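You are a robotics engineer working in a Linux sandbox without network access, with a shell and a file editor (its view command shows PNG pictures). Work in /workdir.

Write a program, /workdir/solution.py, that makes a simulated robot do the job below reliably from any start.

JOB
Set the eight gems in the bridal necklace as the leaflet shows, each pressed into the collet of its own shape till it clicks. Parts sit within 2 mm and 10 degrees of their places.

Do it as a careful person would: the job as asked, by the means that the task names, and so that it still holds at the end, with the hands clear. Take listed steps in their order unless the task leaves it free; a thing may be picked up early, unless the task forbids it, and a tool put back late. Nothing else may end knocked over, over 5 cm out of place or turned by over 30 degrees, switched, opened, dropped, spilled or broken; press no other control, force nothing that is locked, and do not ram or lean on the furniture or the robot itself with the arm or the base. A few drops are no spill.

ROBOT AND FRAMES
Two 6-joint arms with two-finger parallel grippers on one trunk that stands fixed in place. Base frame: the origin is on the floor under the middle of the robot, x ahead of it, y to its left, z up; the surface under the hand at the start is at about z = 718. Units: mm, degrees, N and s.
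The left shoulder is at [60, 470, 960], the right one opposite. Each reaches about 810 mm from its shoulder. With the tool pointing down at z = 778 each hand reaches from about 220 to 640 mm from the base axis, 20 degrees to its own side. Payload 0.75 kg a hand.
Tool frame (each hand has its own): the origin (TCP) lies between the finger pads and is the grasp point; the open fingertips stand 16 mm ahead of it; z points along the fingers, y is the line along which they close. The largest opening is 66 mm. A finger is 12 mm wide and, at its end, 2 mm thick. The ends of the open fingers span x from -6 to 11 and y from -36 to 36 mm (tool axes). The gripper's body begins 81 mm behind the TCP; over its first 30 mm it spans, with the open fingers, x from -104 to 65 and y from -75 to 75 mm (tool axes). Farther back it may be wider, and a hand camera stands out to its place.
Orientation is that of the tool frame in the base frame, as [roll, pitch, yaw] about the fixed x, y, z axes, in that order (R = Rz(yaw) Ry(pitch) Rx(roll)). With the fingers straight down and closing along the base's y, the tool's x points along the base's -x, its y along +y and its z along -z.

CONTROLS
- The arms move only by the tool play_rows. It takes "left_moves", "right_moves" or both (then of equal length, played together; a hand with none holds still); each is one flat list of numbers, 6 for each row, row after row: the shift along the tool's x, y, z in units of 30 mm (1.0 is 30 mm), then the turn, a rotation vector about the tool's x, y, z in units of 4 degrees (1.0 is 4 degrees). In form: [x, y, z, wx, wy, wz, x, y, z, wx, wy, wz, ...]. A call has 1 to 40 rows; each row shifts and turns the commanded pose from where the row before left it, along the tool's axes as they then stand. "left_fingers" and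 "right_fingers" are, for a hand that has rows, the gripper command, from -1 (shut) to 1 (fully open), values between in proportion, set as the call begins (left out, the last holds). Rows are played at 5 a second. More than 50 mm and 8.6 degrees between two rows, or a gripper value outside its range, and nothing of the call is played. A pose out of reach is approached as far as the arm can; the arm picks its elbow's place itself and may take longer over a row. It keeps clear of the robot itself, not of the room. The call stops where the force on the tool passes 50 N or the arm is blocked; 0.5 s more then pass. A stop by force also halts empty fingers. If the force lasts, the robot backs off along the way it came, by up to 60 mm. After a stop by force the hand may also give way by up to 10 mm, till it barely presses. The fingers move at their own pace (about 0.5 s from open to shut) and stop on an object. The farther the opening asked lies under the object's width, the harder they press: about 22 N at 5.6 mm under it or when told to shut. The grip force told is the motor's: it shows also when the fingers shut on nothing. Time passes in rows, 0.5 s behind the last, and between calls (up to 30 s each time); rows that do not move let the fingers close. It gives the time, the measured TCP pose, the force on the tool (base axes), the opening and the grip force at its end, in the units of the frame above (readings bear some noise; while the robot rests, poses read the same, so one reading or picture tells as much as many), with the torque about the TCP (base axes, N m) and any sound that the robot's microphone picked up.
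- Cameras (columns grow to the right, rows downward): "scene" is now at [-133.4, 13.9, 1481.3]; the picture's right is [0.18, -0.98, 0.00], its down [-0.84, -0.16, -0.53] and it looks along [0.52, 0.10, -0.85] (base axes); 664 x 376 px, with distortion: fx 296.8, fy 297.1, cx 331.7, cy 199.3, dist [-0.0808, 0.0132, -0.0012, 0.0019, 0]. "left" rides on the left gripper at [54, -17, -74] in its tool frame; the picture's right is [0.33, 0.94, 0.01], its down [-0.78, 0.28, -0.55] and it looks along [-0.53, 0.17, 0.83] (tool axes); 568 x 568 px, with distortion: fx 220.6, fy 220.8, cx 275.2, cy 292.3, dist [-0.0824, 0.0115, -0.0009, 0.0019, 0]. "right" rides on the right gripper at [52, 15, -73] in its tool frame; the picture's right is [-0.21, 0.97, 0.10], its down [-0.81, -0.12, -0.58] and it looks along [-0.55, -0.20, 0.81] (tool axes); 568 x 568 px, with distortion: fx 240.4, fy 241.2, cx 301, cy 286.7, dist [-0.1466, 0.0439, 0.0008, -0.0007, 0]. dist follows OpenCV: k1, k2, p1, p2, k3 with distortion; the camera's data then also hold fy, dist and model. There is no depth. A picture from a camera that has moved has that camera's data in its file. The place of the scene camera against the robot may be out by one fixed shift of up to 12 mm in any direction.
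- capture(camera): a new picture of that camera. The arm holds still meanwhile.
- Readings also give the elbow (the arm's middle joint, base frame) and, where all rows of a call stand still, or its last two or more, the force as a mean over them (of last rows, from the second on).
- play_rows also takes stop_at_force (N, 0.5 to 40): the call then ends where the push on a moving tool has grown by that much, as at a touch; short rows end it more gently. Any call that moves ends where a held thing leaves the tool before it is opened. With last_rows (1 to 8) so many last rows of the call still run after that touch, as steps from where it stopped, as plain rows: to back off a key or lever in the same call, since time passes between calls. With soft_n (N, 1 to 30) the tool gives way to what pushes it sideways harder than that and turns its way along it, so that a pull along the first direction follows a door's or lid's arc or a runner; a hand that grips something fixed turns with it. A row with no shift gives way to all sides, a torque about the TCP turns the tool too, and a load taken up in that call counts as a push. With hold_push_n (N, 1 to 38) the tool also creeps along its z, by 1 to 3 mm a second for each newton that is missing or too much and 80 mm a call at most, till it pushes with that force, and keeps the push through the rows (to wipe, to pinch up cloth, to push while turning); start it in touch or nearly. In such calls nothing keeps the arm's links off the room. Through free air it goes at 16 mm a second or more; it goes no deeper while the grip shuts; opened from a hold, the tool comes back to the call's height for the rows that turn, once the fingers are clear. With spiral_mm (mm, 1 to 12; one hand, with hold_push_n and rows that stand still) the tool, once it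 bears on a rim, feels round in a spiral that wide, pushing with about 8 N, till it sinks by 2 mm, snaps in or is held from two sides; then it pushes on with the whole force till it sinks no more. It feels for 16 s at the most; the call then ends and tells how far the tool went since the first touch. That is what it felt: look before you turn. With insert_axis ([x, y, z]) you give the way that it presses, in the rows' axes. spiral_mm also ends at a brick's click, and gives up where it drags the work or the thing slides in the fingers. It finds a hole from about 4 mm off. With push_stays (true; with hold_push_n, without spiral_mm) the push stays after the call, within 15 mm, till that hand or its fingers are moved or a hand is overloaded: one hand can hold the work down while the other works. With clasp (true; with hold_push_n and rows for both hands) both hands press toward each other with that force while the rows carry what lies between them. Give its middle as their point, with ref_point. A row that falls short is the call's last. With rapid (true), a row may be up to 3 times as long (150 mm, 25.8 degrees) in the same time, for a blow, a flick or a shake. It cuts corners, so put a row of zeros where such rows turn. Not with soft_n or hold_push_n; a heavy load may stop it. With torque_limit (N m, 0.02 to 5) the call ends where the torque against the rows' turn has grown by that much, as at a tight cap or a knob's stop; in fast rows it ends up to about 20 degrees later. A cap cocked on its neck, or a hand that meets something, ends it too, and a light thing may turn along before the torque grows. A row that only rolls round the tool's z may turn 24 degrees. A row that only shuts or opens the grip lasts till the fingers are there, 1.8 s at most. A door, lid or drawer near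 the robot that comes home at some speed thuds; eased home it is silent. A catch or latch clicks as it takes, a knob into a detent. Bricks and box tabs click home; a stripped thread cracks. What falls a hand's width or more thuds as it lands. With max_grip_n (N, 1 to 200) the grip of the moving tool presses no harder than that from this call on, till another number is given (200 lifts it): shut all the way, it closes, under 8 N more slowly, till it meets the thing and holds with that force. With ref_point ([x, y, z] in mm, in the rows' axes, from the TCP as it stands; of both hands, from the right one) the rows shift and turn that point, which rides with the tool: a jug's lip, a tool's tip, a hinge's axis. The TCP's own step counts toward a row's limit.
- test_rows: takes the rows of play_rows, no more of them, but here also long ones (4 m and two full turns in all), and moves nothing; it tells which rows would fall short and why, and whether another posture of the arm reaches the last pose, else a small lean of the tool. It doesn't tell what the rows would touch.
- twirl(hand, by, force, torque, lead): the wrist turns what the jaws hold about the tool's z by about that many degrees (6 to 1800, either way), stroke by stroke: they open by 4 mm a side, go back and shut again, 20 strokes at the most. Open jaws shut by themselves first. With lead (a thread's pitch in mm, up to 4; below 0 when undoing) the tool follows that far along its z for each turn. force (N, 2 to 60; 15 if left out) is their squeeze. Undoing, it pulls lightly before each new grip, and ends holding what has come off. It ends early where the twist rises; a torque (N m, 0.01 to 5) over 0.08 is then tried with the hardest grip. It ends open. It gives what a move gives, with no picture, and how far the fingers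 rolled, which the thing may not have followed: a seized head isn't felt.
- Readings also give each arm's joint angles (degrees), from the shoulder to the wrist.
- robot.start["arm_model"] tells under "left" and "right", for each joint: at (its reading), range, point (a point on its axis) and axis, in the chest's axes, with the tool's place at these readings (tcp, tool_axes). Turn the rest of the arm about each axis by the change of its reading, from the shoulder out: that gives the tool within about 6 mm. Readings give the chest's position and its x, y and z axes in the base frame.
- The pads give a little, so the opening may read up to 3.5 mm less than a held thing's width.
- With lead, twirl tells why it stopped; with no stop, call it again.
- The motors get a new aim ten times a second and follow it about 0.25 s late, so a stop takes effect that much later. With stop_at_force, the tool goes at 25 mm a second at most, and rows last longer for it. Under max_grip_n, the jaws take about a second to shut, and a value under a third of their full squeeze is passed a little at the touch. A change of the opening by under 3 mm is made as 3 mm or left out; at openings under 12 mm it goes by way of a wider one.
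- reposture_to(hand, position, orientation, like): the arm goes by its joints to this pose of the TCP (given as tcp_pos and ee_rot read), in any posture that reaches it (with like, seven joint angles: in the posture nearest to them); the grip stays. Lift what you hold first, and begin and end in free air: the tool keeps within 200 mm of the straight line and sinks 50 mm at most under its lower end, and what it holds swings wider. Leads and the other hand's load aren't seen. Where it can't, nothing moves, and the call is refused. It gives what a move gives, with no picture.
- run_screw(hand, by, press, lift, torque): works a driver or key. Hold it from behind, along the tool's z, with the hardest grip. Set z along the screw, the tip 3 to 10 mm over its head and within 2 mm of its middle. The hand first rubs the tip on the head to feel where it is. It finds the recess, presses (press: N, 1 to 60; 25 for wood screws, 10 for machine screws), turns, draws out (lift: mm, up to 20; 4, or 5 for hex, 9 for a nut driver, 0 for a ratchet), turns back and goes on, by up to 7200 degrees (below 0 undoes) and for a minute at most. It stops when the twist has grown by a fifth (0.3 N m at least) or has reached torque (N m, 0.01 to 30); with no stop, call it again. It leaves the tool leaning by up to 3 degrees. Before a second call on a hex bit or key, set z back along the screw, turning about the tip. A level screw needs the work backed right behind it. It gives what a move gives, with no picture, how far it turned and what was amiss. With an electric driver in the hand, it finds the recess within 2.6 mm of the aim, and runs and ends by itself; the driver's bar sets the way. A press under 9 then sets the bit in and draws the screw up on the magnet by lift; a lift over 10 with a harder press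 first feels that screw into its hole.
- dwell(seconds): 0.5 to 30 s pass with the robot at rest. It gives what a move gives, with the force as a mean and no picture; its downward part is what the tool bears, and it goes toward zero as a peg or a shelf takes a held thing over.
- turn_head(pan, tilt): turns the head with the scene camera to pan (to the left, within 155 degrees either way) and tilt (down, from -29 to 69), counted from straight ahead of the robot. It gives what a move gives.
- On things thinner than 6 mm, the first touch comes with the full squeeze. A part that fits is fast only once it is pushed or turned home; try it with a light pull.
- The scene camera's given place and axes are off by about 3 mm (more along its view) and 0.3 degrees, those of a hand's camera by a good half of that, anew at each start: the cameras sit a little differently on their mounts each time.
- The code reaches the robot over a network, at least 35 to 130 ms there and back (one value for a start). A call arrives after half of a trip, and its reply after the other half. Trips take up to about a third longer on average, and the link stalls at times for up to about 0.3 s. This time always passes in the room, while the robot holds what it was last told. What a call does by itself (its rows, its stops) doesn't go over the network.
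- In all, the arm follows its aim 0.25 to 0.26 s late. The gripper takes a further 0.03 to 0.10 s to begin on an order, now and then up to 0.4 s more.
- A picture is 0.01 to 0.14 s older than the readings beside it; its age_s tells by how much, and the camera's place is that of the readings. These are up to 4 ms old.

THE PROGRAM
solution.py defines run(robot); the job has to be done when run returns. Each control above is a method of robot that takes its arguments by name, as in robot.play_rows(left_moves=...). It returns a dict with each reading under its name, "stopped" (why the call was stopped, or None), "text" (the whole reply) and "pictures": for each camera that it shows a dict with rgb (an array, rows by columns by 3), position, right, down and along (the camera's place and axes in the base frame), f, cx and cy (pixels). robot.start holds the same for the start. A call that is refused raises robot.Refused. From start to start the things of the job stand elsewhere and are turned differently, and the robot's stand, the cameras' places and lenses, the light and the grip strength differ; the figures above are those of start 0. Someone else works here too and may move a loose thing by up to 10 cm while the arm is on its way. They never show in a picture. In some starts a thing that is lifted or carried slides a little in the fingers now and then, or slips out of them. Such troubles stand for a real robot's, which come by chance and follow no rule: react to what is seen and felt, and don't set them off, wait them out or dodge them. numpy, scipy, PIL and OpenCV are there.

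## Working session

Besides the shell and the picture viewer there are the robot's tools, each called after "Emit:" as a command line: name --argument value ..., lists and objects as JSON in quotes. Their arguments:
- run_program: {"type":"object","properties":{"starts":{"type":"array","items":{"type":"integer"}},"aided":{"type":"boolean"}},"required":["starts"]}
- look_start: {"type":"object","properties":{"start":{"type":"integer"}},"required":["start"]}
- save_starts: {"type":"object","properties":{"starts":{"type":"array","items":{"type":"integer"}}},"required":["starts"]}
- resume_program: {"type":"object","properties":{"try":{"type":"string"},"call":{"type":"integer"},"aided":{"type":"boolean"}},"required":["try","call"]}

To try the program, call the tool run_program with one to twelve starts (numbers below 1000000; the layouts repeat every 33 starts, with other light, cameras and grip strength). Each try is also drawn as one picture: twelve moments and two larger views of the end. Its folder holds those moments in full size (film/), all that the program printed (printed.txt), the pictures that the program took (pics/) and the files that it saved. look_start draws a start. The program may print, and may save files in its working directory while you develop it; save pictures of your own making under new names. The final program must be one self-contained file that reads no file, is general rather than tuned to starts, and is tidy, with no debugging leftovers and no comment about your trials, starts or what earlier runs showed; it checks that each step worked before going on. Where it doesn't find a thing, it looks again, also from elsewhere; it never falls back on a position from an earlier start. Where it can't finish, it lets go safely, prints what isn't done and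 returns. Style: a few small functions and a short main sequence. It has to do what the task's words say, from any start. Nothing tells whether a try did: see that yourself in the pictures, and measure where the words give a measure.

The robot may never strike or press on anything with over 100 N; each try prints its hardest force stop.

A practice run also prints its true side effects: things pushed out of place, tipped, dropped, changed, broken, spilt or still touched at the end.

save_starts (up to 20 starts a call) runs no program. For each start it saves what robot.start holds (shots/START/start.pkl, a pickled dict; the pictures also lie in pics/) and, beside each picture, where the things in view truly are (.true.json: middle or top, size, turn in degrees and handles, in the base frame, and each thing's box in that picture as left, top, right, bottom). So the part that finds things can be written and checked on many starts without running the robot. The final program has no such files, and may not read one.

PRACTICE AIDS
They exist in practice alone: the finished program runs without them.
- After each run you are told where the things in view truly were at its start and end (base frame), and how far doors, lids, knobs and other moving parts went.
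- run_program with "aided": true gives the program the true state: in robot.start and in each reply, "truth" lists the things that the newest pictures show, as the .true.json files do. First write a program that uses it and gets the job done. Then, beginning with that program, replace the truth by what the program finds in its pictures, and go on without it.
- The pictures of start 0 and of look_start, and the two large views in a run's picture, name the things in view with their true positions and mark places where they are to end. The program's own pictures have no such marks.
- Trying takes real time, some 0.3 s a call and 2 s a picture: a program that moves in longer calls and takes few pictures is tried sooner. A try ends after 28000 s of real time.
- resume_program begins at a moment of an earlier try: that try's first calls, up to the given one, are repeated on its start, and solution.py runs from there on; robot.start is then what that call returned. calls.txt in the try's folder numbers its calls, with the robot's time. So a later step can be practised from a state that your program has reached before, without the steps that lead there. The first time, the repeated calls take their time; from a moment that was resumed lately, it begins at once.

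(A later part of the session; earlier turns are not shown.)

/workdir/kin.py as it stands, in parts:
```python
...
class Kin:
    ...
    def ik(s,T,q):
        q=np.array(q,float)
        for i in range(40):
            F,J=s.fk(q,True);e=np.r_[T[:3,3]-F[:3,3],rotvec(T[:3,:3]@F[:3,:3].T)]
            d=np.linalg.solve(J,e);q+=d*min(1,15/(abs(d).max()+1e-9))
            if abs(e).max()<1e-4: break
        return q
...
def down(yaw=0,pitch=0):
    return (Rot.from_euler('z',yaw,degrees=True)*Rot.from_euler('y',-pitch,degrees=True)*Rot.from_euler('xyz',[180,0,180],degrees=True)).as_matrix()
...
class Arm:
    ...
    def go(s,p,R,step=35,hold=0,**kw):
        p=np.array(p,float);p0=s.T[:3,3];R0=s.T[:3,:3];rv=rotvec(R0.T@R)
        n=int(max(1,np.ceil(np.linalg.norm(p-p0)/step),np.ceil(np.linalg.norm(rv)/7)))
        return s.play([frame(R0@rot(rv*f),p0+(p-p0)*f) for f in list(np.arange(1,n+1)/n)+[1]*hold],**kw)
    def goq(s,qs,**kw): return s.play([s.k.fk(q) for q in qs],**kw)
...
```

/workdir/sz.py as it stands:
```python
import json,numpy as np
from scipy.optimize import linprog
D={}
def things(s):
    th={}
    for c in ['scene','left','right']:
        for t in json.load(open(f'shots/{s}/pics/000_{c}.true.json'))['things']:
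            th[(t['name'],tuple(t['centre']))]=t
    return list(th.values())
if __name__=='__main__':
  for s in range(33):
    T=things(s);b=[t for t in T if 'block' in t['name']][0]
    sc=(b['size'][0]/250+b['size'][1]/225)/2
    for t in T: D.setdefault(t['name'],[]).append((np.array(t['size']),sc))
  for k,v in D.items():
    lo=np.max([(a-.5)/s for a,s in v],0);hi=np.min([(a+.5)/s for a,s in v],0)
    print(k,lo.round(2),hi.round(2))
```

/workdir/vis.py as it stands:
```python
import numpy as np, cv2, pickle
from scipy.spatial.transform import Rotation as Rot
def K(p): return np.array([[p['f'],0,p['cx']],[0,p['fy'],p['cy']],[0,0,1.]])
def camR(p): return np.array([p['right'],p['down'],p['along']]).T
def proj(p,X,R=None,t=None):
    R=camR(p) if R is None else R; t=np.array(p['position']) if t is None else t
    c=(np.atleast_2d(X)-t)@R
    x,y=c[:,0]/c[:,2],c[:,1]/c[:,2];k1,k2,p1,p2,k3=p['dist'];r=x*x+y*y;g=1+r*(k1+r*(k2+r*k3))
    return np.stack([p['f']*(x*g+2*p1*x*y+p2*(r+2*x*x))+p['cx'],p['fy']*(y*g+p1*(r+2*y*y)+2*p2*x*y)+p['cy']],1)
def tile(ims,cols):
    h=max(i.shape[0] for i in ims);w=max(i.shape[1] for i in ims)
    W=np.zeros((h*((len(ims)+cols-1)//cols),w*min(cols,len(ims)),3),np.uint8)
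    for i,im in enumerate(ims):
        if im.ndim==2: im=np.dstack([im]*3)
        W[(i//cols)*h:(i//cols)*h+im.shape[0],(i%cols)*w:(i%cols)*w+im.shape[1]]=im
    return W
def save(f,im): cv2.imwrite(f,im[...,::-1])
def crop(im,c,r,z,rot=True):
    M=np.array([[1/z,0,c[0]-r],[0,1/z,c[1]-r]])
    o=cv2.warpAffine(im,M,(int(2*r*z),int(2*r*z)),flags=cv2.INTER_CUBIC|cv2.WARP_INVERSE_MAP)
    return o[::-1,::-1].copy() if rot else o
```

View /workdir/pics/m1.png

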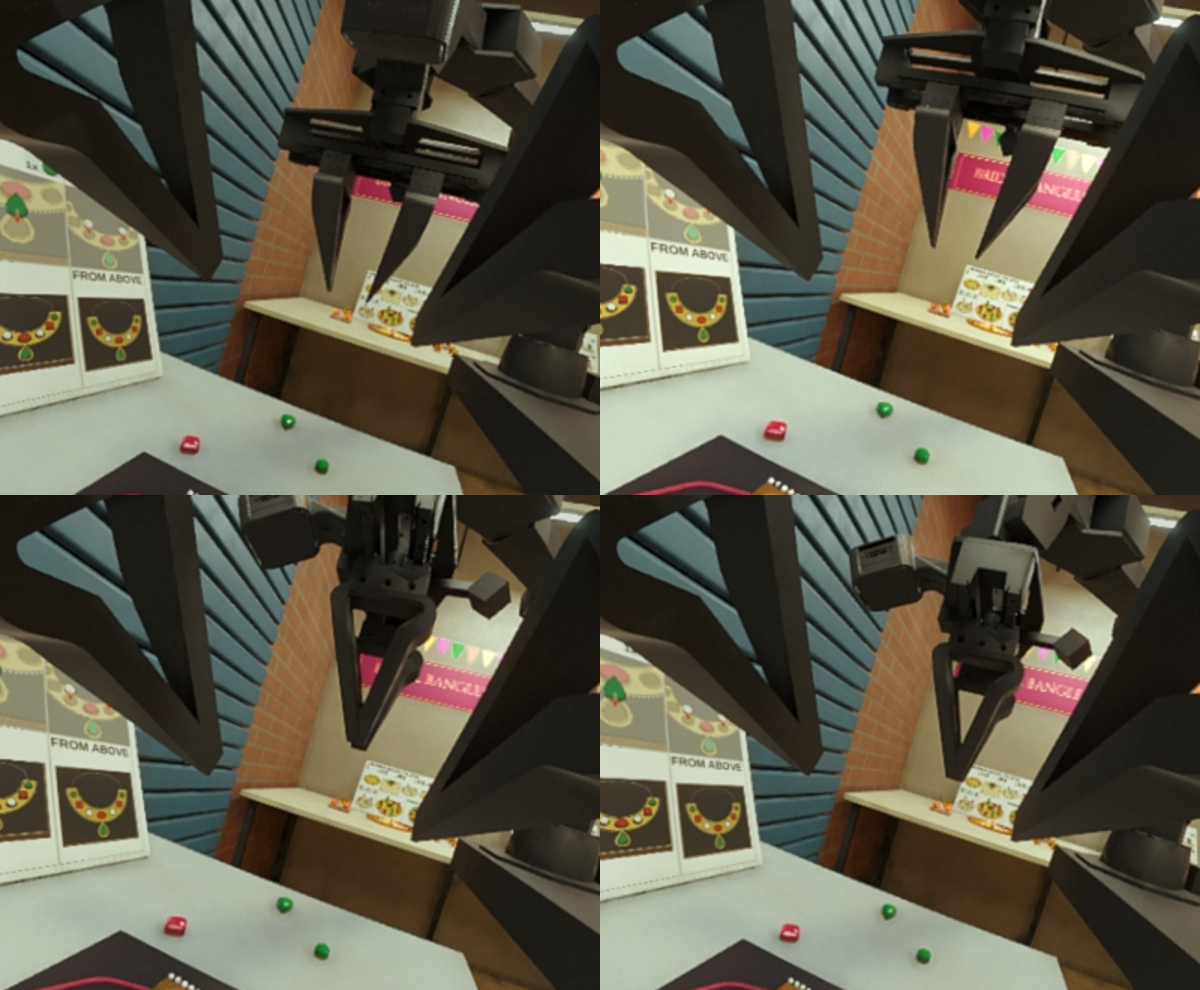

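```bash
cd /workdir; mkdir -p src; python3 - <<'E'
import pickle,numpy as np
par,_=pickle.load(open('par.pkl','rb'))
a=np.array([par[f'a{i}'] for i in range(27)]);b=np.array([par[f'b{i}'] for i in range(27)]);i=np.arange(27)
for v in(a,b):
    c=np.polyfit(i,v,2);print(c,np.abs(v-np.polyval(c,i)).max())
E
cat > src/a_base.py <<'E'
"""Sets the eight gems of the bridal necklace, guided by the hand cameras.

The parts are modelled in the units of a setting block that is 250 wide; their
true size is measured at each start. Poses are 4 x 4 matrices, angles degrees.
"""
import itertools
from collections import namedtuple

import cv2
import numpy as np
from scipy import ndimage
from scipy.optimize import least_squares
from scipy.spatial.transform import Rotation

inv, norm = np.linalg.inv, np.linalg.norm


class Trouble(Exception):
    """A step did not work out."""


# ---------------------------------------------------------------- geometry

def rot(vector):
    return Rotation.from_rotvec(vector, degrees=True).as_matrix()


def rotvec(pose):
    return Rotation.from_matrix(pose[:3, :3]).as_rotvec(degrees=True)


def frame(place=(0, 0, 0), axes=np.eye(3)):
    pose = np.eye(4)
    pose[:3, :3], pose[:3, 3] = axes, place
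    return pose


def flat(x, y, z=0.0, yaw=0.0):
    return frame((x, y, z), rot((0, 0, yaw)))


def yaw_of(pose):
    return np.degrees(np.arctan2(pose[1, 0], pose[0, 0]))


def scaled(pose, factor):
    return frame(pose[:3, 3] * factor, pose[:3, :3])


def apply(pose, points):
    return np.asarray(points) @ pose[:3, :3].T + pose[:3, 3]


def unit(vectors):
    return vectors / (norm(vectors, axis=-1, keepdims=True) + 1e-12)


def wrap(angle, period=360):
    return (angle + period / 2) % period - period / 2


def at_height(points, z):
    return np.c_[points, np.full(len(points), z)]


def arc(radius, angles, centre=(0, 0)):
    return radius * np.c_[np.cos(np.radians(angles)), np.sin(np.radians(angles))] + centre


def grown(outline, margin):
    """An anticlockwise polygon with each side moved outward by margin."""
    along = unit(np.roll(outline, -1, 0) - outline)
    out = np.c_[along[:, 1], -along[:, 0]]
    before = np.roll(out, 1, 0)
    return outline + margin * (out + before) / (1 + (out * before).sum(1))[:, None]


def along_sides(corners, spacing, closed=True):
    """Points on the sides of a polygon, each with the normal to its left."""
    rows = []
    for a, b in list(zip(corners, np.roll(corners, -1, 0)))[:None if closed else -1]:
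        count = max(1, int(norm(b - a) / spacing))
        dx, dy = unit(b - a)
        rows += [[*(a + (b - a) * (i + 1) / (count + 1)), -dy, dx] for i in range(count)]
    return np.array(rows)


def mirrored(right_half):
    return np.r_[right_half, right_half[::-1] * [-1, 1]]


E
cat > src/b_model.py <<'E'
# ---------------------------------------------------------------- the parts

# repeat: the turn after which the gem looks the same; grips: the directions
# across which the fingers can hold it; seats: its collets on the block.
Kind = namedtuple("Kind", "name colour outline repeat grips seats")

DROP = np.array([(4.04, -15.75), (9.43, -11.28), (10.87, -4.31), (7.45, 4.82)])
SQUARE = np.array([(6.25, -9.5), (9.5, -6.25), (9.5, 6.25), (6.25, 9.5)])
TWELVE = arc(1, np.arange(12) * 30)

# In the order of the leaflet's steps.
KINDS = [
    Kind("oval", "red", TWELVE * (14.7, 10.5), 180, (0, 90), [(0, -31.1)]),
    Kind("drop", "green", np.insert(mirrored(DROP), 4, (0, 15.75), 0), 360, (0,), [(0, -75.85)]),
    Kind("round", "white", TWELVE * 10.2, 30, range(15, 180, 30), [(-39, -21.35), (39, -21.35)]),
    Kind("square", "red", mirrored(SQUARE), 90, (0, 90), [(-66.3, 1.95), (66.3, 1.95)]),
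    Kind("small round", "green", TWELVE * 8, 30, range(15, 180, 30), [(-80.55, 31.75), (80.55, 31.75)]),
]
GEM_RINGS = [(0, 1), (8, 1), (10.7, 0.77), (12.5, 0.45)]  # height, share of the outline
BLOCK = np.array([(125, 112.5), (-125, 112.5), (-125, -112.5), (125, -112.5)])
BLOCK_SIDE = np.r_[arc(3, [-75, -50, -25, 0], (-3, 3)), arc(3, [0, 25, 50], (-3, 19)),
                   arc(1.5, [45, 65, 85], (-5.5, 24.5))]  # outward offset, height
VELVET_Z, PLATE_Z, RIM_Z, PLAY = 26, 27.6, 31.5, 1.03
COLLAR = np.r_[arc(97.55, np.linspace(179.2, 360.8, 61), (0, 46.9)),
               arc(68.2, np.linspace(353.5, 186.5, 51), (0, 57.1))]
PENDANT = grown(KINDS[1].outline, 6.28) + KINDS[1].seats[0]
HOLES = [grown(kind.outline, PLAY) + seat for kind in KINDS for seat in kind.seats]
PEARLS = at_height(mirrored(arc(np.polyval([-0.00147, 0.046, 100.4], np.arange(27))[:, None],
                                np.polyval([-0.00233, 3.213, -82], np.arange(27)), (0, 46.75))), 28.45)

# Corners of one finger in the tool's axes, with y counted outward from its pad.
FINGER = np.array([(x, y, z) for z, xs, thick in
                   [(16, (-2.3, 7.7), 2.5), (-42, (-14, 22), 23), (-81, (-20, 36), 25)]
                   for x in xs for y in (0, thick)])
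TIP = np.array([2.7, 0, 16])


def gem_corners(kind):
    return np.concatenate([at_height(kind.outline * share, z) for z, share in GEM_RINGS])


def finger_corners(gap):
    return [(FINGER + (0, gap / 2, 0)) * (1, side, 1) for side in (1, -1)]


E
cat > src/c_view.py <<'E'
# ---------------------------------------------------------------- pictures

class View:
    """One picture with its lens; `free` marks the pixels that nothing hides."""

    def __init__(self, picture):
        self.rgb = cv2.GaussianBlur(np.asarray(picture["rgb"], np.float32), (0, 0), 0.6)
        self.focal = np.array([picture["f"], picture.get("fy", picture["f"])])
        self.centre = np.array([picture["cx"], picture["cy"]])
        self.dist = np.array(picture.get("dist", np.zeros(5)), float)
        axes = np.array([picture["right"], picture["down"], picture["along"]]).T
        self.read = frame(picture["position"], Rotation.from_matrix(axes).as_matrix())
        self.free = np.zeros(self.rgb.shape[:2], np.float32)
        self.free[3:-3, 3:-3] = 1

    def pixels(self, pose, points):
        """Where the points of a body show, given its pose in the camera's axes."""
        c = apply(pose, points)
        depth = np.maximum(c[..., 2], np.hypot(c[..., 0], c[..., 1]) / 3 + 1e-6)
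        x, y = c[..., 0] / depth, c[..., 1] / depth
        k1, k2, p1, p2, k3 = self.dist
        r = np.minimum(x * x + y * y, 3.5)
        g = 1 + r * (k1 + r * (k2 + r * k3))
        return np.stack([x * g + 2 * p1 * x * y + p2 * (r + 2 * x * x),
                         y * g + 2 * p2 * x * y + p1 * (r + 2 * y * y)], -1) * self.focal + self.centre

    def shows(self, pose, points):
        c = apply(pose, points)
        ahead = np.hypot(c[..., 0], c[..., 1]) < 1.75 * c[..., 2]
        return ahead & (sample(self.free, self.pixels(pose, points)) > 0.99)

    def hide(self, pose, corners, margin=3):
        """Marks the pixels that a convex body covers."""
        between = [corners * t + corners[:, None] * (1 - t) for t in (0.2, 0.5)]
        pixels = self.pixels(pose, np.reshape(between, (-1, 3)))
        hull = cv2.convexHull(pixels.round().astype(np.int32))
        cv2.fillConvexPoly(self.free, hull, 0)
        cv2.polylines(self.free, [hull], True, 0, 2 * margin + 1)

    def from_above(self, pose, xs, ys, z):
        """The colours on a level grid of a body, and which of them are in view."""
        grid = np.stack([*np.meshgrid(xs, ys), np.full((len(ys), len(xs)), z)], -1)
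        return sample(self.rgb, self.pixels(pose, grid)), self.shows(pose, grid)


def sample(image, pixels):
    grid = np.asarray(pixels, np.float32)
    grid = grid.reshape(len(grid) if grid.ndim > 1 else 1, -1, 2)
    values = cv2.remap(image, grid, None, cv2.INTER_LINEAR, borderMode=cv2.BORDER_REPLICATE)
    return values.reshape(np.shape(pixels)[:-1] + image.shape[2:])


def peak_offset(before, peak, after):
    return np.clip(0.5 * (before - after) / np.minimum(before - 2 * peak + after, -1e-9), -1, 1)


def strongest(response, steps, least):
    """For each row the place of its best peak, nearer ones favoured, and its strength."""
    inner = response[:, 1:-1]
    peaks = inner * (inner >= response[:, :-2]) * (inner > response[:, 2:]) * (inner > least)
    best = (peaks / (1 + 2 * (steps[1:-1] / steps[-1]) ** 2)).argmax(1)
    rows = np.arange(len(best))
    fine = peak_offset(*(response[rows, best + i] for i in range(3)))
    return steps[best + 1] + fine * (steps[1] - steps[0]), peaks[rows, best]


def picture_normals(view, pose, points, tangents, sides):
    """Pixels of edge points and the normals there that point to the given side."""
    pixels = view.pixels(pose, points)
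    along = unit(view.pixels(pose, points + 0.1 * tangents) - pixels)
    normals = np.c_[along[:, 1], -along[:, 0]]
    towards = ((view.pixels(pose, points + 0.1 * sides) - pixels) * normals).sum(1)
    return pixels, normals * np.sign(towards)[:, None]


def robust_fit(misfit, spreads, tolerance, start=None):
    """Gauss-Newton with Cauchy weights; spreads are the prior sizes of the unknowns."""
    spreads = np.asarray(spreads, float)
    x = np.zeros(len(spreads)) if start is None else np.array(start, float)
    error = misfit(x)
    slopes = np.array([(misfit(x + step) - error) / 1e-3 for step in 1e-3 * np.eye(len(x))]).T
    prior, change = (tolerance / spreads) ** 2, np.zeros(len(x))
    for width in tolerance * np.array([4, 3, 2, 1.5, 1, 1, 1, 1]):
        weighted = slopes.T / (1 + ((error + slopes @ change) / width) ** 2)
        change = -np.linalg.solve(weighted @ slopes + np.diag(prior), weighted @ error + prior * x)
    return x + change


def masked_match(image, valid, pattern, inside):
    """Correlation of a pattern with the valid pixels, less where few of them overlap."""
    def total(a, b):
        return cv2.matchTemplate(np.float32(a * valid), np.float32(b * inside), cv2.TM_CCORR)
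    count = np.maximum(total(1, 1), 1)
    a, b = total(image, 1), total(1, pattern)
    spread = (total(image ** 2, 1) - a * a / count + 1) * (total(1, pattern ** 2) - b * b / count + 1)
    correlation = (total(image, pattern) - a * b / count) / np.sqrt(np.maximum(spread, 1))
    return correlation * (count / inside.sum()) ** 0.3


E
cat > src/d_block.py <<'E'
# ---------------------------------------------------------------- seeing the block

GOLD_EDGES = np.concatenate(
    [at_height(along_sides(outline, 3.5), PLATE_Z) for outline in (COLLAR, PENDANT)]
    + [at_height(along_sides(hole[::-1], 2.3), RIM_Z) for hole in HOLES])
BLOCK_EDGES = along_sides(BLOCK[::-1].astype(float), 7)


def block_pattern(yaw, size, cell):
    """The brightness of the block from above, and which cells belong to it."""
    half = int(195 / cell)
    pattern = np.zeros((2 * half + 1,) * 2, np.uint8)
    layers = [(grown(BLOCK, 12), 250), (BLOCK, 20), (COLLAR, 220), (PENDANT, 220)]
    for outline, shade in layers + [(hole, 70) for hole in HOLES]:
        corners = apply(flat(0, 0, 0, yaw), at_height(outline, 0))[:, :2] * size / cell + half
        cv2.fillPoly(pattern, [(corners * 16).round().astype(np.int32)], shade, shift=4)
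    return cv2.GaussianBlur(pattern / 200, (0, 0), 0.8), pattern > 0


def detail(image, valid, width):
    """An image less most of its local mean."""
    weight = cv2.GaussianBlur(np.float32(valid), (0, 0), width) + 1e-3
    mean = cv2.GaussianBlur(np.float32(image * valid), (0, 0), width) / weight
    return image - 0.8 * mean - 0.2 * image[valid].mean()


def search_block(view, guess, shift, yaws, cell):
    """The pose near a guess at which the block's pattern matches best."""
    steps = np.arange(-int((195 + shift) / cell), int((195 + shift) / cell) + 1) * cell
    colours, valid = view.from_above(guess, steps, steps, PLATE_Z)
    if not valid.any():
        return guess
    image = detail(np.log(colours[..., 1] + 15), valid, 14 / cell)
    tries = []
    for yaw, size in itertools.product(yaws, (0.92, 0.96, 1, 1.04, 1.08)):
        pattern, inside = block_pattern(yaw, size, cell)
        score = masked_match(image, valid, detail(pattern, inside, 14 / cell), inside)
        _, best, _, place = cv2.minMaxLoc(score)
        tries.append((best, *((np.array(place) - len(score) // 2) * cell), yaw, size))
    _, x, y, yaw, size = max(tries)
    return scaled(guess @ flat(x, y, PLATE_Z, yaw), 1 / size) @ flat(0, 0, -PLATE_Z)


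def block_edges(pose, sharp_only):
    """Points on the block's edges as this pose shows them, and their brighter sides."""
    eye = inv(pose)[:3, 3]
    gold = GOLD_EDGES
    if sharp_only:
        gold = gold[((eye[:2] - gold[:, :2]) * gold[:, 2:4]).sum(1) > -0.05 * eye[2]]
    outside = ((eye[:2] - BLOCK_EDGES[:, :2]) * BLOCK_EDGES[:, 2:]).sum(1)
    rim = BLOCK_SIDE[((BLOCK_SIDE[:, 0] - outside[:, None]) / (eye[2] - BLOCK_SIDE[:, 1])).argmax(1)]
    outline = np.c_[BLOCK_EDGES[:, :2] + rim[:, :1] * BLOCK_EDGES[:, 2:], rim[:, 1]]
    return np.r_[gold[:, [0, 1, 4]], outline], at_height(np.r_[gold[:, 2:4], BLOCK_EDGES[:, 2:]], 0)


def find_pearls(view, pose):
    """The seed pearls that show near their expected places, and their pixels."""
    sight = unit(PEARLS - inv(pose)[:3, 3])
    across = unit(np.cross(sight, (0, 1, 0)))
    up = np.cross(sight, across)
    a, b = np.meshgrid(*[np.linspace(-6, 6, 25)] * 2)
    patches = PEARLS[:, None, None] + a[..., None] * across[:, None, None] + b[..., None] * up[:, None, None]
    shade = 16 * np.sqrt(sample(view.rgb, view.pixels(pose, patches))[..., 2])
    spot = ndimage.gaussian_filter(shade, (0, 2, 2)) - ndimage.gaussian_filter(shade, (0, 3.4, 3.4))
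    n = np.arange(len(PEARLS))
    i, j = np.divmod(np.where(np.hypot(a, b) < 2.8, spot, -99).reshape(len(n), -1).argmax(1), 25)
    peak = spot[n, i, j]
    da = a[i, j] + 0.5 * peak_offset(spot[n, i, j - 1], peak, spot[n, i, j + 1])
    db = b[i, j] + 0.5 * peak_offset(spot[n, i - 1, j], peak, spot[n, i + 1, j])
    apart = norm(np.gradient(view.pixels(pose, PEARLS), axis=0), axis=1) > 5
    found = view.shows(pose, PEARLS) & apart & (peak > 6) & (np.hypot(da, db) < 2.2)
    return PEARLS[found], view.pixels(pose, PEARLS + da[:, None] * across + db[:, None] * up)[found]


def fit_block(view, pose):
    """Refines the block's pose in the camera's axes; also gives the share of edges that agree."""
    for reach in (10, 7, 5, 3, 2.5, 2.5):
        points, sides = block_edges(pose, reach < 4)
        visible = view.shows(pose, points)
        if visible.sum() < 50:
            return pose, 0
        points, sides = points[visible], sides[visible]
        pixels, normals = picture_normals(view, pose, points, np.cross(sides, (0, 0, 1)), sides)
        steps = np.arange(-reach, reach + 0.01, 0.5)
        green = sample(view.rgb, pixels[:, None] + steps[:, None] * normals[:, None])[..., 1]
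        offsets, strength = strongest(ndimage.gaussian_filter1d(green, 1, order=1, mode="nearest"), steps, 2)
        found = strength > 0
        edges = pixels + offsets[:, None] * normals
        pearls, spots = find_pearls(view, pose) if reach < 4 else (PEARLS[:0], np.zeros((0, 2)))

        def misfit(x):
            moved = pose @ frame(x[:3], rot(x[3:6]))
            across = ((view.pixels(moved, points) - edges) * normals).sum(1) + x[6] - 0.2
            return np.r_[across[found], (view.pixels(moved, pearls) - spots).ravel()]

        x = robust_fit(misfit, [10, 10, 10, 2, 2, 4, 0.1], max(0.35, reach / 4 - 0.5))
        agreeing = (abs(misfit(x)[:found.sum()]) < 0.8).sum() / len(points)
        pose = pose @ frame(x[:3], rot(x[3:6]))
    return pose, agreeing


def see_block(view, guess, shift=25, turn=6):
    """The block's pose in the camera's axes, or None where it does not show well enough."""
    pose, agreeing = fit_block(view, guess)
    if agreeing < 0.75:
        cell = 1.5 if shift < 50 else 3
        found = search_block(view, guess, shift, np.arange(-turn, turn + 1, 2 * cell), cell)
        if cell > 2:
            found = search_block(view, found, 10, (-3, 0, 3), 1.5)
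        again = fit_block(view, fit_block(view, found)[0])
        pose, agreeing = max((pose, agreeing), again, key=lambda fit: fit[1])
    view.agreeing = agreeing  #DEV
    return pose if agreeing > 0.6 else None


E
cat > lib.py <<'E'
import glob,pickle,json,time,os,sys
for _f in sorted(glob.glob('/workdir/src/*.py')): exec(compile(open(_f).read(),_f,'exec'))
from vis import tile,save,crop
np.set_printoptions(suppress=True,linewidth=200,precision=2)
def tcp(r,h): return frame(r[h+'_tcp_pos'],Rotation.from_euler('xyz',r[h+'_ee_rot'],degrees=True).as_matrix())
def mkview(pic,r,h):
    v=View(pic);v.tool=inv(v.read)@tcp(r,h)
    for f in finger_corners(r[h+'_finger_gap']): v.hide(v.tool,f,5)
    return v
E
cat > t1.py <<'E'
from lib import *
from sz import things
ims=[]
for s in range(33):
    d=pickle.load(open(f'shots/{s}/start.pkl','rb'));b=[t for t in things(s) if 'block' in t['name']][0];sc=b['size'][0]/250
    B=flat(*b['centre'][:2],b['foot_top_z'][0],b['yaw']);out=f'{s}'
    for h in('left','right'):
        v=mkview(d['pictures'][h],d,h);t=time.time()
        P=see_block(v,inv(v.read)@flat(450,0,720,-90),250,60)
        out+=f' | {h[0]} {v.agreeing:.2f} {time.time()-t:.1f}s'
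        if P is not None:
            T=B@scaled(inv(P),sc)@v.tool;R=tcp(d,h);out+=f' {(T[:3,3]-R[:3,3]).round()} {rotvec(T@inv(R)).round(1)}'
        if P is None or s==0: ims.append(cv2.resize((v.rgb*(v.free[...,None]*[0,.5,.5]+[1,.5,.5])+(1-v.free[...,None])*[0,0,60]).astype(np.uint8),None,fx=.5,fy=.5,interpolation=cv2.INTER_AREA))
    print(out)
save('pics/m1.png',tile(ims[:18],6))
E
export OMP_NUM_THREADS=1; python3 t1.py
```

```text
[-2.74157319e-03  3.22305986e+00  7.99011343e+00] 0.05720208358397372
[-1.67579129e-03  5.15945745e-02  1.00406425e+02] 0.12455380025409113
0 | l 0.83 1.3s [-3.  0. -0.] [-0.4  0.1  0.3] | r 0.97 1.2s [ 0.  2. -1.] [ 2.  -0.8 -1.9]
1 | l 0.94 1.2s [5. 5. 0.] [ 1.9 -0.8 -2.7] | r 0.82 1.3s [-0.  5. -0.] [ 2.8 -0.8  3.7]
2 | l 0.91 1.3s [-6. -6. -1.] [-1.3 -3.1  0.5] | r 0.99 1.2s [-6.  3.  6.] [ 4.7  0.6 -2.3]
3 | l 0.90 1.2s [-2.  1. -0.] [ 0.6 -1.7 -0. ] | r 1.00 1.2s [ 2.  0. -3.] [-2.4 -1.5 -0.3]
4 | l 0.94 1.2s [1. 3. 0.] [-1.6  2.4  3.6] | r 0.90 1.2s [ 1. -2. -1.] [ 0.3 -0.  -0.1]
5 | l 0.85 1.1s [-3.  5.  5.] [-1.1  1.7 -1.2] | r 1.00 1.2s [ 1. -1. -3.] [-0.7 -0.6  2. ]
6 | l 0.92 1.2s [-1.  4.  3.] [-1.   3.4  1.8] | r 0.99 1.1s [ 1.  6. -6.] [-0.4 -3.1  0.5]
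7 | l 0.90 1.2s [-4.  6.  5.] [-3.5  3.2 -2.1] | r 0.94 1.2s [-2.  3. -2.] [-1.5 -3.   2.3]
8 | l 0.78 1.2s [ 9.  5. -2.] [ 5.3 -2.3  0.8] | r 0.89 1.1s [ 3. -5. -6.] [-0.9  0.1 -0.6]
9 | l 0.82 1.1s [-8.  3.  1.] [-0.5  0.2  1.6] | r 1.00 1.1s [ 6. -3. -1.] [-1.6  0.1  5.5]
10 | l 0.93 1.1s [-0. -1. -0.] [ 1.8 -2.9 -0.8] | r 0.92 1.1s [ 2.  1. -3.] [-1.2 -2.8  5.2]
11 | l 0.71 1.1s [-5.  4.  2.] [-2.9  2.6  2.4] | r 0.89 1.2s [ 2.  7. -0.] [-2.5 -3.9  7.9]
12 | l 0.87 1.1s [-1. -6.  1.] [-1.  -2.2 -1.5] | r 0.98 1.2s [-4.  8. -3.] [ 3.  -0.6 -5.6]
13 | l 0.81 1.1s [-0.  5.  7.] [-2.1  2.1  3.4] | r 0.34 1.2s
14 | l 0.86 1.1s [-2.  2.  1.] [ 0.9 -0.2  2. ] | r 1.00 1.1s [ 2.  3. -3.] [ 5.  1. -4.]
15 | l 0.84 1.2s [3. 2. 3.] [ 3.2 -1.9  2. ] | r 1.00 1.2s [-2. -3. -6.] [ 0.8 -0.6 -3.1]
16 | l 0.71 1.2s [-6. -2.  2.] [ 1.1 -2.5  0.6] | r 0.93 1.2s [ 1. -0.  1.] [-0.6  0.1  4.1]
17 | l 0.94 1.2s [-2.  4. -0.] [ 1.2 -0.2  1.5] | r 0.91 1.2s [-1.  3. -4.] [3.4 0.7 0. ]
18 | l 0.82 1.2s [11. -6. 12.] [-2.5  5.1  1.8] | r 0.95 1.2s [ 6. -5. -4.] [-3.5 -0.8 -1.6]
19 | l 0.81 1.2s [-3. -2.  0.] [-0.2 -2.1  1.7] | r 0.99 1.2s [ 0. -6. -7.] [-2.  -1.7  0.8]
20 | l 0.87 1.2s [ 2. 10.  2.] [ 1.7  1.  -4.4] | r 0.99 1.2s [ 2.  5. -1.] [-0.5 -2.   1. ]
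21 | l 0.92 1.1s [-3. -1.  4.] [-3.1 -0.5 -1.8] | r 0.99 1.1s [-3.  6. -2.] [ 1.3 -2.  -1.2]
22 | l 0.79 1.2s [-0.  2. -1.] [-1.1  1.2 -0. ] | r 1.00 1.1s [ 3. -3. -4.] [-2.6 -0.3 -2.6]
23 | l 0.90 1.1s [-6. -7.  4.] [-3.8 -3.  -2.4] | r 0.99 1.1s [ 3. -1. -0.] [ 0.3 -0.5  2.3]
24 | l 0.84 1.1s [-4. -4. -0.] [-2.7 -1.1 -1.3] | r 0.98 1.2s [-1.  7. -1.] [ 0.8 -3.9 -1.2]
25 | l 0.93 1.1s [ 0.  4. -0.] [ 1.5 -0.8 -3.3] | r 0.99 1.1s [ 1. -2. -4.] [-0.4  0.1 -1.4]
26 | l 0.83 1.1s [0. 2. 1.] [ 0.2  0.8 -1.1] | r 0.97 1.2s [-2. -0. -0.] [-1.1  0.7 -1.2]
27 | l 0.78 1.2s [-1.  2.  2.] [-2.2  1.4  2.4] | r 0.96 1.1s [ 3.  3. -2.] [ 0.5 -3.3  0.1]
28 | l 0.93 1.2s [-1. -1. -1.] [-0.1 -2.   1.7] | r 1.00 1.1s [-5.  8.  1.] [ 2.6 -2.2 -2.5]
29 | l 0.87 1.2s [ 0.  4. -1.] [ 0.1 -1.5  0.5] | r 0.94 1.2s [-3.  4.  2.] [ 0.4 -0.4 -0. ]
30 | l 0.96 1.2s [ 1.  5. -2.] [1.4 0.1 1.9] | r 0.99 1.2s [ 1. -0. -3.] [ 4.3  1.1 -2.5]
31 | l 0.51 1.1s | r 0.91 1.1s [-6. -3.  6.] [ 3.6  6.1 -1.7]
32 | l 0.82 1.1s [-4. -2.  9.] [-3.   1.7 -0. ] | r 0.93 1.1s [-1.  2. -2.] [-0.4 -0.3  1.2]
```

View /workdir/pics/m1.png

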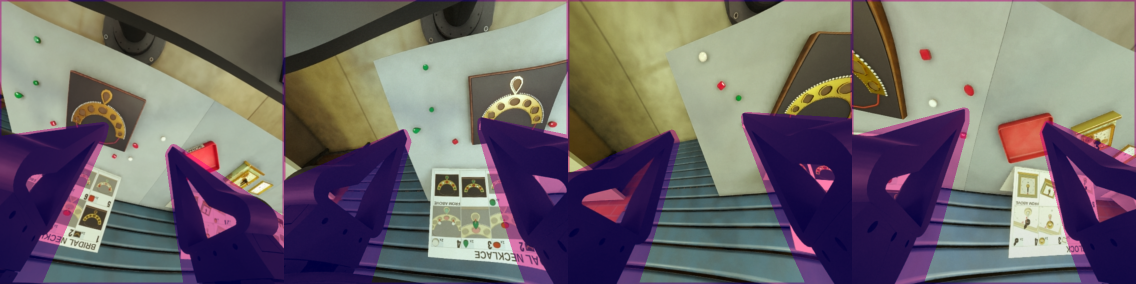

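```bash
cd /workdir; sed -i 's/\[-0.00147, 0.046, 100.4\]/[-0.00168, 0.0516, 100.41]/; s/\[-0.00233, 3.213, -82\]/[-0.00274, 3.223, -82.01]/; s/(-42, (-14, 22), 23), (-81, (-20, 36), 25)/(-42, (-9, 24), 23), (-60, (-11, 33), 24), (-81, (-13, 36), 25)/' src/b_model.py; cat > t2.py <<'E'
from lib import *
import kin
LOG,st=pickle.load(open('runs/007_start0/log.pkl','rb'));k=kin.Kin(st,'right')
B=flat(427,39,718.4,-93);sc=.968;C=np.eye(4)
for i,l in enumerate(LOG):
    if l['h']!='right' or 'pic' not in l: continue
    v=mkview(l['pic'],l['r'],'right');t=time.time()
    P=see_block(v,scaled(inv(v.read@C)@B,1/sc));T=B@scaled(inv(P),sc);C=inv(v.read)@T;T=T@v.tool
    q=k.ik(T,l['qm']);print(l['tag'],f'{v.agreeing:.2f} {time.time()-t:.2f}',l['qm'],q-l['qm'],apply(T,TIP)-apply(tcp(l['r'],'right'),TIP))
E
export OMP_NUM_THREADS=1; python3 t2.py
```

```text
ramp 1.00 0.03 [53.43 48.27 64.9  -4.56 58.06 25.8 ] [ 0.08 -0.59  0.6   0.78 -1.7   1.9 ] [-0.14  5.83  3.44]
ramp 0.98 0.02 [53.74 48.3  64.86 -4.67 58.01 26.16] [ 0.08 -0.61  0.62  0.79 -1.66  1.9 ] [-0.32  5.75  3.56]
ramp 0.98 0.02 [53.82 48.39 64.95 -4.45 57.95 26.53] [ 0.08 -0.63  0.7   0.78 -1.73  1.97] [-0.39  5.61  3.4 ]
ramp 0.99 0.02 [54.16 48.5  64.9  -4.26 58.03 27.16] [ 0.07 -0.63  0.64  0.76 -1.68  1.91] [-0.19  5.63  3.62]
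ramp 0.99 0.02 [54.32 48.75 64.65 -3.74 58.47 27.54] [ 0.11 -0.65  0.7   0.75 -1.71  1.97] [-0.52  5.7   3.53]
ramp 1.00 0.02 [54.65 48.88 64.59 -3.74 58.5  27.87] [ 0.11 -0.63  0.65  0.75 -1.71  1.97] [-0.45  5.92  3.59]
ramp 0.99 0.02 [54.9  49.12 64.46 -3.49 58.6  28.5 ] [ 0.09 -0.58  0.58  0.66 -1.68  1.96] [0.04 5.79 3.53]
ramp 0.98 0.02 [55.25 49.63 63.59 -3.3  59.55 29.43] [ 0.1  -0.64  0.71  0.73 -1.76  1.99] [-0.42  5.75  3.34]
ramp 0.99 0.02 [55.45 49.85 63.53 -3.1  59.52 29.44] [ 0.12 -0.65  0.72  0.69 -1.76  1.94] [-0.52  5.77  3.41]
ramp 0.98 0.02 [55.37 49.99 63.28 -2.91 59.77 29.56] [ 0.1  -0.6   0.63  0.68 -1.68  2.03] [-0.24  5.77  3.42]
ramp 0.99 0.02 [55.1  49.96 63.39 -3.   59.17 28.94] [ 0.09 -0.62  0.68  0.71 -1.73  1.98] [-0.25  5.66  3.38]
ramp 0.98 0.02 [54.92 49.96 63.37 -3.43 59.18 28.58] [ 0.1  -0.62  0.69  0.74 -1.72  1.97] [-0.43  5.7   3.29]
ramp 0.99 0.02 [54.69 49.97 63.58 -3.5  58.88 28.  ] [ 0.11 -0.6   0.62  0.73 -1.68  1.96] [-0.34  5.93  3.49]
ramp 1.00 0.03 [54.3  49.98 63.55 -3.56 58.82 27.34] [ 0.09 -0.61  0.68  0.75 -1.75  1.89] [-0.27  5.75  3.2 ]
ramp 1.00 0.03 [54.26 49.99 64.05 -4.11 58.32 27.02] [ 0.1  -0.59  0.57  0.74 -1.63  1.93] [-0.28  5.96  3.58]
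ramp 0.99 0.02 [54.03 50.06 64.16 -4.54 58.32 26.64] [ 0.09 -0.58  0.56  0.78 -1.63  1.91] [-0.22  5.94  3.48]
ramp 0.99 0.02 [53.64 49.83 64.61 -4.52 58.08 25.77] [ 0.08 -0.61  0.59  0.8  -1.64  1.88] [-0.2   5.88  3.57]
ramp 0.98 0.02 [53.43 49.55 64.88 -5.   57.73 25.42] [ 0.05 -0.59  0.61  0.82 -1.69  1.84] [-0.06  5.74  3.29]
ramp 0.99 0.02 [53.2  49.22 65.24 -5.32 57.37 24.98] [ 0.06 -0.62  0.66  0.81 -1.71  1.87] [-0.17  5.72  3.43]
ramp 0.98 0.02 [52.8  49.19 65.35 -5.28 57.26 24.08] [ 0.07 -0.53  0.49  0.77 -1.59  1.9 ] [0.07 5.87 3.34]
ramp 0.99 0.03 [52.68 48.77 65.37 -5.63 57.23 23.73] [ 0.08 -0.56  0.54  0.78 -1.63  1.92] [-0.07  5.9   3.46]
ramp 0.99 0.02 [52.41 48.63 65.53 -5.61 57.09 23.37] [ 0.08 -0.55  0.55  0.76 -1.63  1.93] [-0.09  5.85  3.31]
ramp 0.99 0.02 [52.15 48.13 66.23 -5.96 56.45 22.93] [ 0.07 -0.56  0.57  0.79 -1.67  1.92] [-0.02  5.76  3.29]
ramp 0.99 0.02 [52.   47.9  66.42 -6.35 56.17 22.53] [ 0.09 -0.58  0.57  0.76 -1.64  1.96] [-0.19  5.84  3.47]
ramp 0.99 0.02 [51.56 47.7  66.74 -6.33 55.9  21.6 ] [ 0.08 -0.53  0.51  0.74 -1.64  1.95] [0.09 5.89 3.38]
ramp 0.99 0.02 [51.56 47.67 66.67 -6.43 56.05 21.65] [ 0.09 -0.55  0.51  0.75 -1.61  1.94] [0.03 5.91 3.54]
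ramp 0.99 0.02 [52.01 47.62 66.78 -6.42 56.23 22.57] [ 0.06 -0.6   0.64  0.81 -1.71  1.9 ] [-0.12  5.69  3.38]
ramp 0.99 0.02 [52.23 47.59 66.83 -6.4  56.33 23.28] [ 0.11 -0.56  0.59  0.75 -1.69  1.98] [-0.29  5.96  3.27]
ramp 0.99 0.02 [52.31 47.63 66.46 -5.73 56.65 23.44] [ 0.07 -0.56  0.59  0.79 -1.69  1.89] [-0.04  5.75  3.24]
ramp 1.00 0.02 [52.57 47.61 66.09 -5.35 57.03 23.85] [ 0.1  -0.57  0.57  0.8  -1.68  1.91] [-0.25  6.04  3.44]
ramp 0.99 0.02 [52.9  47.66 65.97 -5.34 57.11 24.35] [ 0.08 -0.54  0.57  0.79 -1.7   1.91] [-0.15  5.92  3.2 ]
ramp 0.99 0.03 [53.08 47.8  65.27 -5.12 57.82 24.86] [ 0.06 -0.55  0.57  0.85 -1.72  1.83] [-0.14  5.97  3.21]
ramp 0.98 0.02 [53.4  47.81 65.5  -5.02 57.66 25.63] [ 0.08 -0.54  0.55  0.83 -1.67  1.87] [-0.25  5.99  3.28]
ramp 1.00 0.03 [53.66 48.12 65.19 -4.87 57.94 26.2 ] [ 0.08 -0.6   0.59  0.82 -1.66  1.88] [-0.36  5.92  3.57]
ramp 0.99 0.02 [53.99 48.39 64.99 -4.6  57.98 26.87] [ 0.08 -0.62  0.64  0.7  -1.7   1.93] [-0.05  5.65  3.63]
ramp 0.98 0.02 [54.17 48.59 64.76 -4.07 58.33 26.87] [ 0.09 -0.62  0.61  0.76 -1.66  1.92] [-0.29  5.82  3.68]
ramp 0.98 0.02 [54.45 48.77 64.54 -3.97 58.55 27.49] [ 0.1  -0.63  0.66  0.76 -1.7   1.93] [-0.47  5.84  3.55]
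ramp 0.99 0.02 [54.69 48.78 64.62 -3.77 58.36 28.02] [ 0.08 -0.62  0.65  0.74 -1.72  1.94] [-0.17  5.75  3.53]
ramp 1.00 0.02 [54.94 49.41 64.05 -3.65 59.15 28.71] [ 0.12 -0.65  0.72  0.73 -1.75  2.01] [-0.59  5.86  3.44]
ramp 0.98 0.03 [55.22 49.69 63.58 -3.42 59.45 29.27] [ 0.1  -0.68  0.76  0.66 -1.79  1.99] [-0.25  5.57  3.55]
ramp 0.97 0.02 [55.38 49.93 63.43 -3.05 59.5  29.75] [ 0.13 -0.66  0.74  0.68 -1.72  2.02] [-0.6   5.63  3.43]
dither 0.99 0.02 [53.87 48.68 64.36 -6.19 58.79 27.27] [ 0.05 -0.56  0.56  0.79 -1.67  1.86] [-0.05  5.83  3.28]
dither 0.98 0.02 [53.91 48.9  64.99 -3.52 59.02 23.79] [ 0.12 -0.59  0.6   0.73 -1.68  1.98] [-0.34  5.97  3.4 ]
dither 1.00 0.03 [54.51 48.19 65.14 -5.73 59.03 25.7 ] [ 0.11 -0.61  0.66  0.76 -1.77  1.97] [-0.56  6.03  3.21]
dither 0.99 0.02 [52.96 48.78 64.24 -5.93 58.22 26.25] [ 0.09 -0.57  0.59  0.78 -1.7   1.93] [-0.25  6.02  3.32]
dither 1.00 0.02 [53.93 48.75 65.68 -3.39 58.41 26.34] [ 0.09 -0.63  0.68  0.79 -1.73  1.91] [-0.33  5.79  3.4 ]
dither 0.98 0.02 [54.13 48.6  64.4  -4.25 58.11 25.13] [ 0.11 -0.61  0.63  0.75 -1.71  1.97] [-0.44  5.97  3.56]
dither 1.00 0.02 [53.45 49.56 65.61 -5.32 57.97 25.16] [ 0.1  -0.55  0.55  0.82 -1.67  1.85] [-0.32  6.16  3.11]
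dither 0.98 0.02 [53.87 48.71 64.75 -3.75 56.98 26.11] [ 0.09 -0.63  0.72  0.81 -1.78  1.9 ] [-0.43  5.77  3.46]
dither 0.98 0.02 [52.35 49.19 65.39 -5.6  58.98 23.97] [ 0.08 -0.57  0.58  0.77 -1.66  1.9 ] [-0.1   5.88  3.12]
dither 0.99 0.02 [53.08 48.27 65.27 -3.94 56.79 23.96] [ 0.05 -0.59  0.59  0.87 -1.68  1.81] [-0.03  5.74  3.6 ]
```

```bash
cd /workdir; cp kin.py solution.py; cat >> solution.py <<'E'
def run(robot):
    L,R=Arm(robot,'left'),Arm(robot,'right')
    L.go([330,330,1000],down())
    R.go([410,-20,800],down(30,10))
    q0=R.q.copy();v=np.array([1,1,-1,1,1,1.])
    for i in range(8):
        R.goq([q0-v*a for a in(1,2,2.5,2.5,2.5,2,1.5,1,.5,0)],tag='rep')
        R.goq([q0]*4,tag='wait')
    for i in range(6):
        R.goq([q0-v*a for a in(1,2,2.5,2.5,2.5,2,1.5,1,.7,.5,.35,.25,.18,.12,.08,.05,.03,.01,0,0)],tag='slow')
    for i in range(8): R.goq([q0+v*1e-4*(i+1)],tag='tiny')
    for i in range(20): R.goq([q0+v*.02*(i+1)]*2,tag='small')
    q0=R.q.copy()
    for i in range(12): R.goq([q0+np.array([0,.2,0,0,0,0])*(i+1)]*2,tag='shoulder')
    pickle.dump((LOG,robot.start),open('log.pkl','wb'))
E
cat > an2.py <<'E'
from kin import *
import sys
np.set_printoptions(suppress=True,linewidth=200,precision=2)
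LOG,st=pickle.load(open(sys.argv[1]+'/log.pkl','rb'))
for i,l in enumerate(LOG[2:]):
    print(l['tag'],l['r']['time'],l['qm']-l['qc'],pose(l['r'],l['h'])[:3,3]-l['T'][:3,3])
E
```

```text
(no output)
```

Emit:
run_program --starts '[0]' --aided true

```text
start 0: the program ran to its end; ended at 102 s after 64 calls; force stops 0; side effects: none; picture: runs/008_start0/film.png
truly, at the start (base frame, mm): oval gem middle [507.0, 188.0, 724.0], turned 64.0 degrees; drop gem middle [440.0, -264.0, 724.0], turned 7.0 degrees; round gem middle [440.0, 281.0, 724.0], turned -122.0 degrees; round gem middle [580.0, 188.0, 724.0], turned 172.0 degrees; square gem middle [513.0, -144.0, 724.0], turned -154.0 degrees; square gem middle [590.0, 116.0, 724.0], turned 71.0 degrees; small round gem middle [381.0, -196.0, 724.0], turned -145.0 degrees; small round gem middle [264.0, -181.0, 724.0], turned -171.0 degrees; necklace setting block middle [427.0, 39.0, 733.0], turned -93.0 degrees
truly, at the end (base frame, mm): oval gem middle [507.0, 188.0, 724.0], turned 64.0 degrees; drop gem middle [440.0, -264.0, 724.0], turned 7.0 degrees; round gem middle [440.0, 281.0, 724.0], turned -122.0 degrees; round gem middle [580.0, 188.0, 724.0], turned 172.0 degrees; square gem middle [513.0, -144.0, 724.0], turned -154.0 degrees; square gem middle [590.0, 116.0, 724.0], turned 71.0 degrees; small round gem middle [381.0, -196.0, 724.0], turned -145.0 degrees; small round gem middle [264.0, -181.0, 724.0], turned -171.0 degrees; necklace setting block middle [427.0, 39.0, 733.0], turned -93.0 degrees; scrap tray middle [494.0, 484.0, 733.0], turned -43.0 degrees; leaflet middle [773.0, -60.0, 860.0], turned -101.0 degrees
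```

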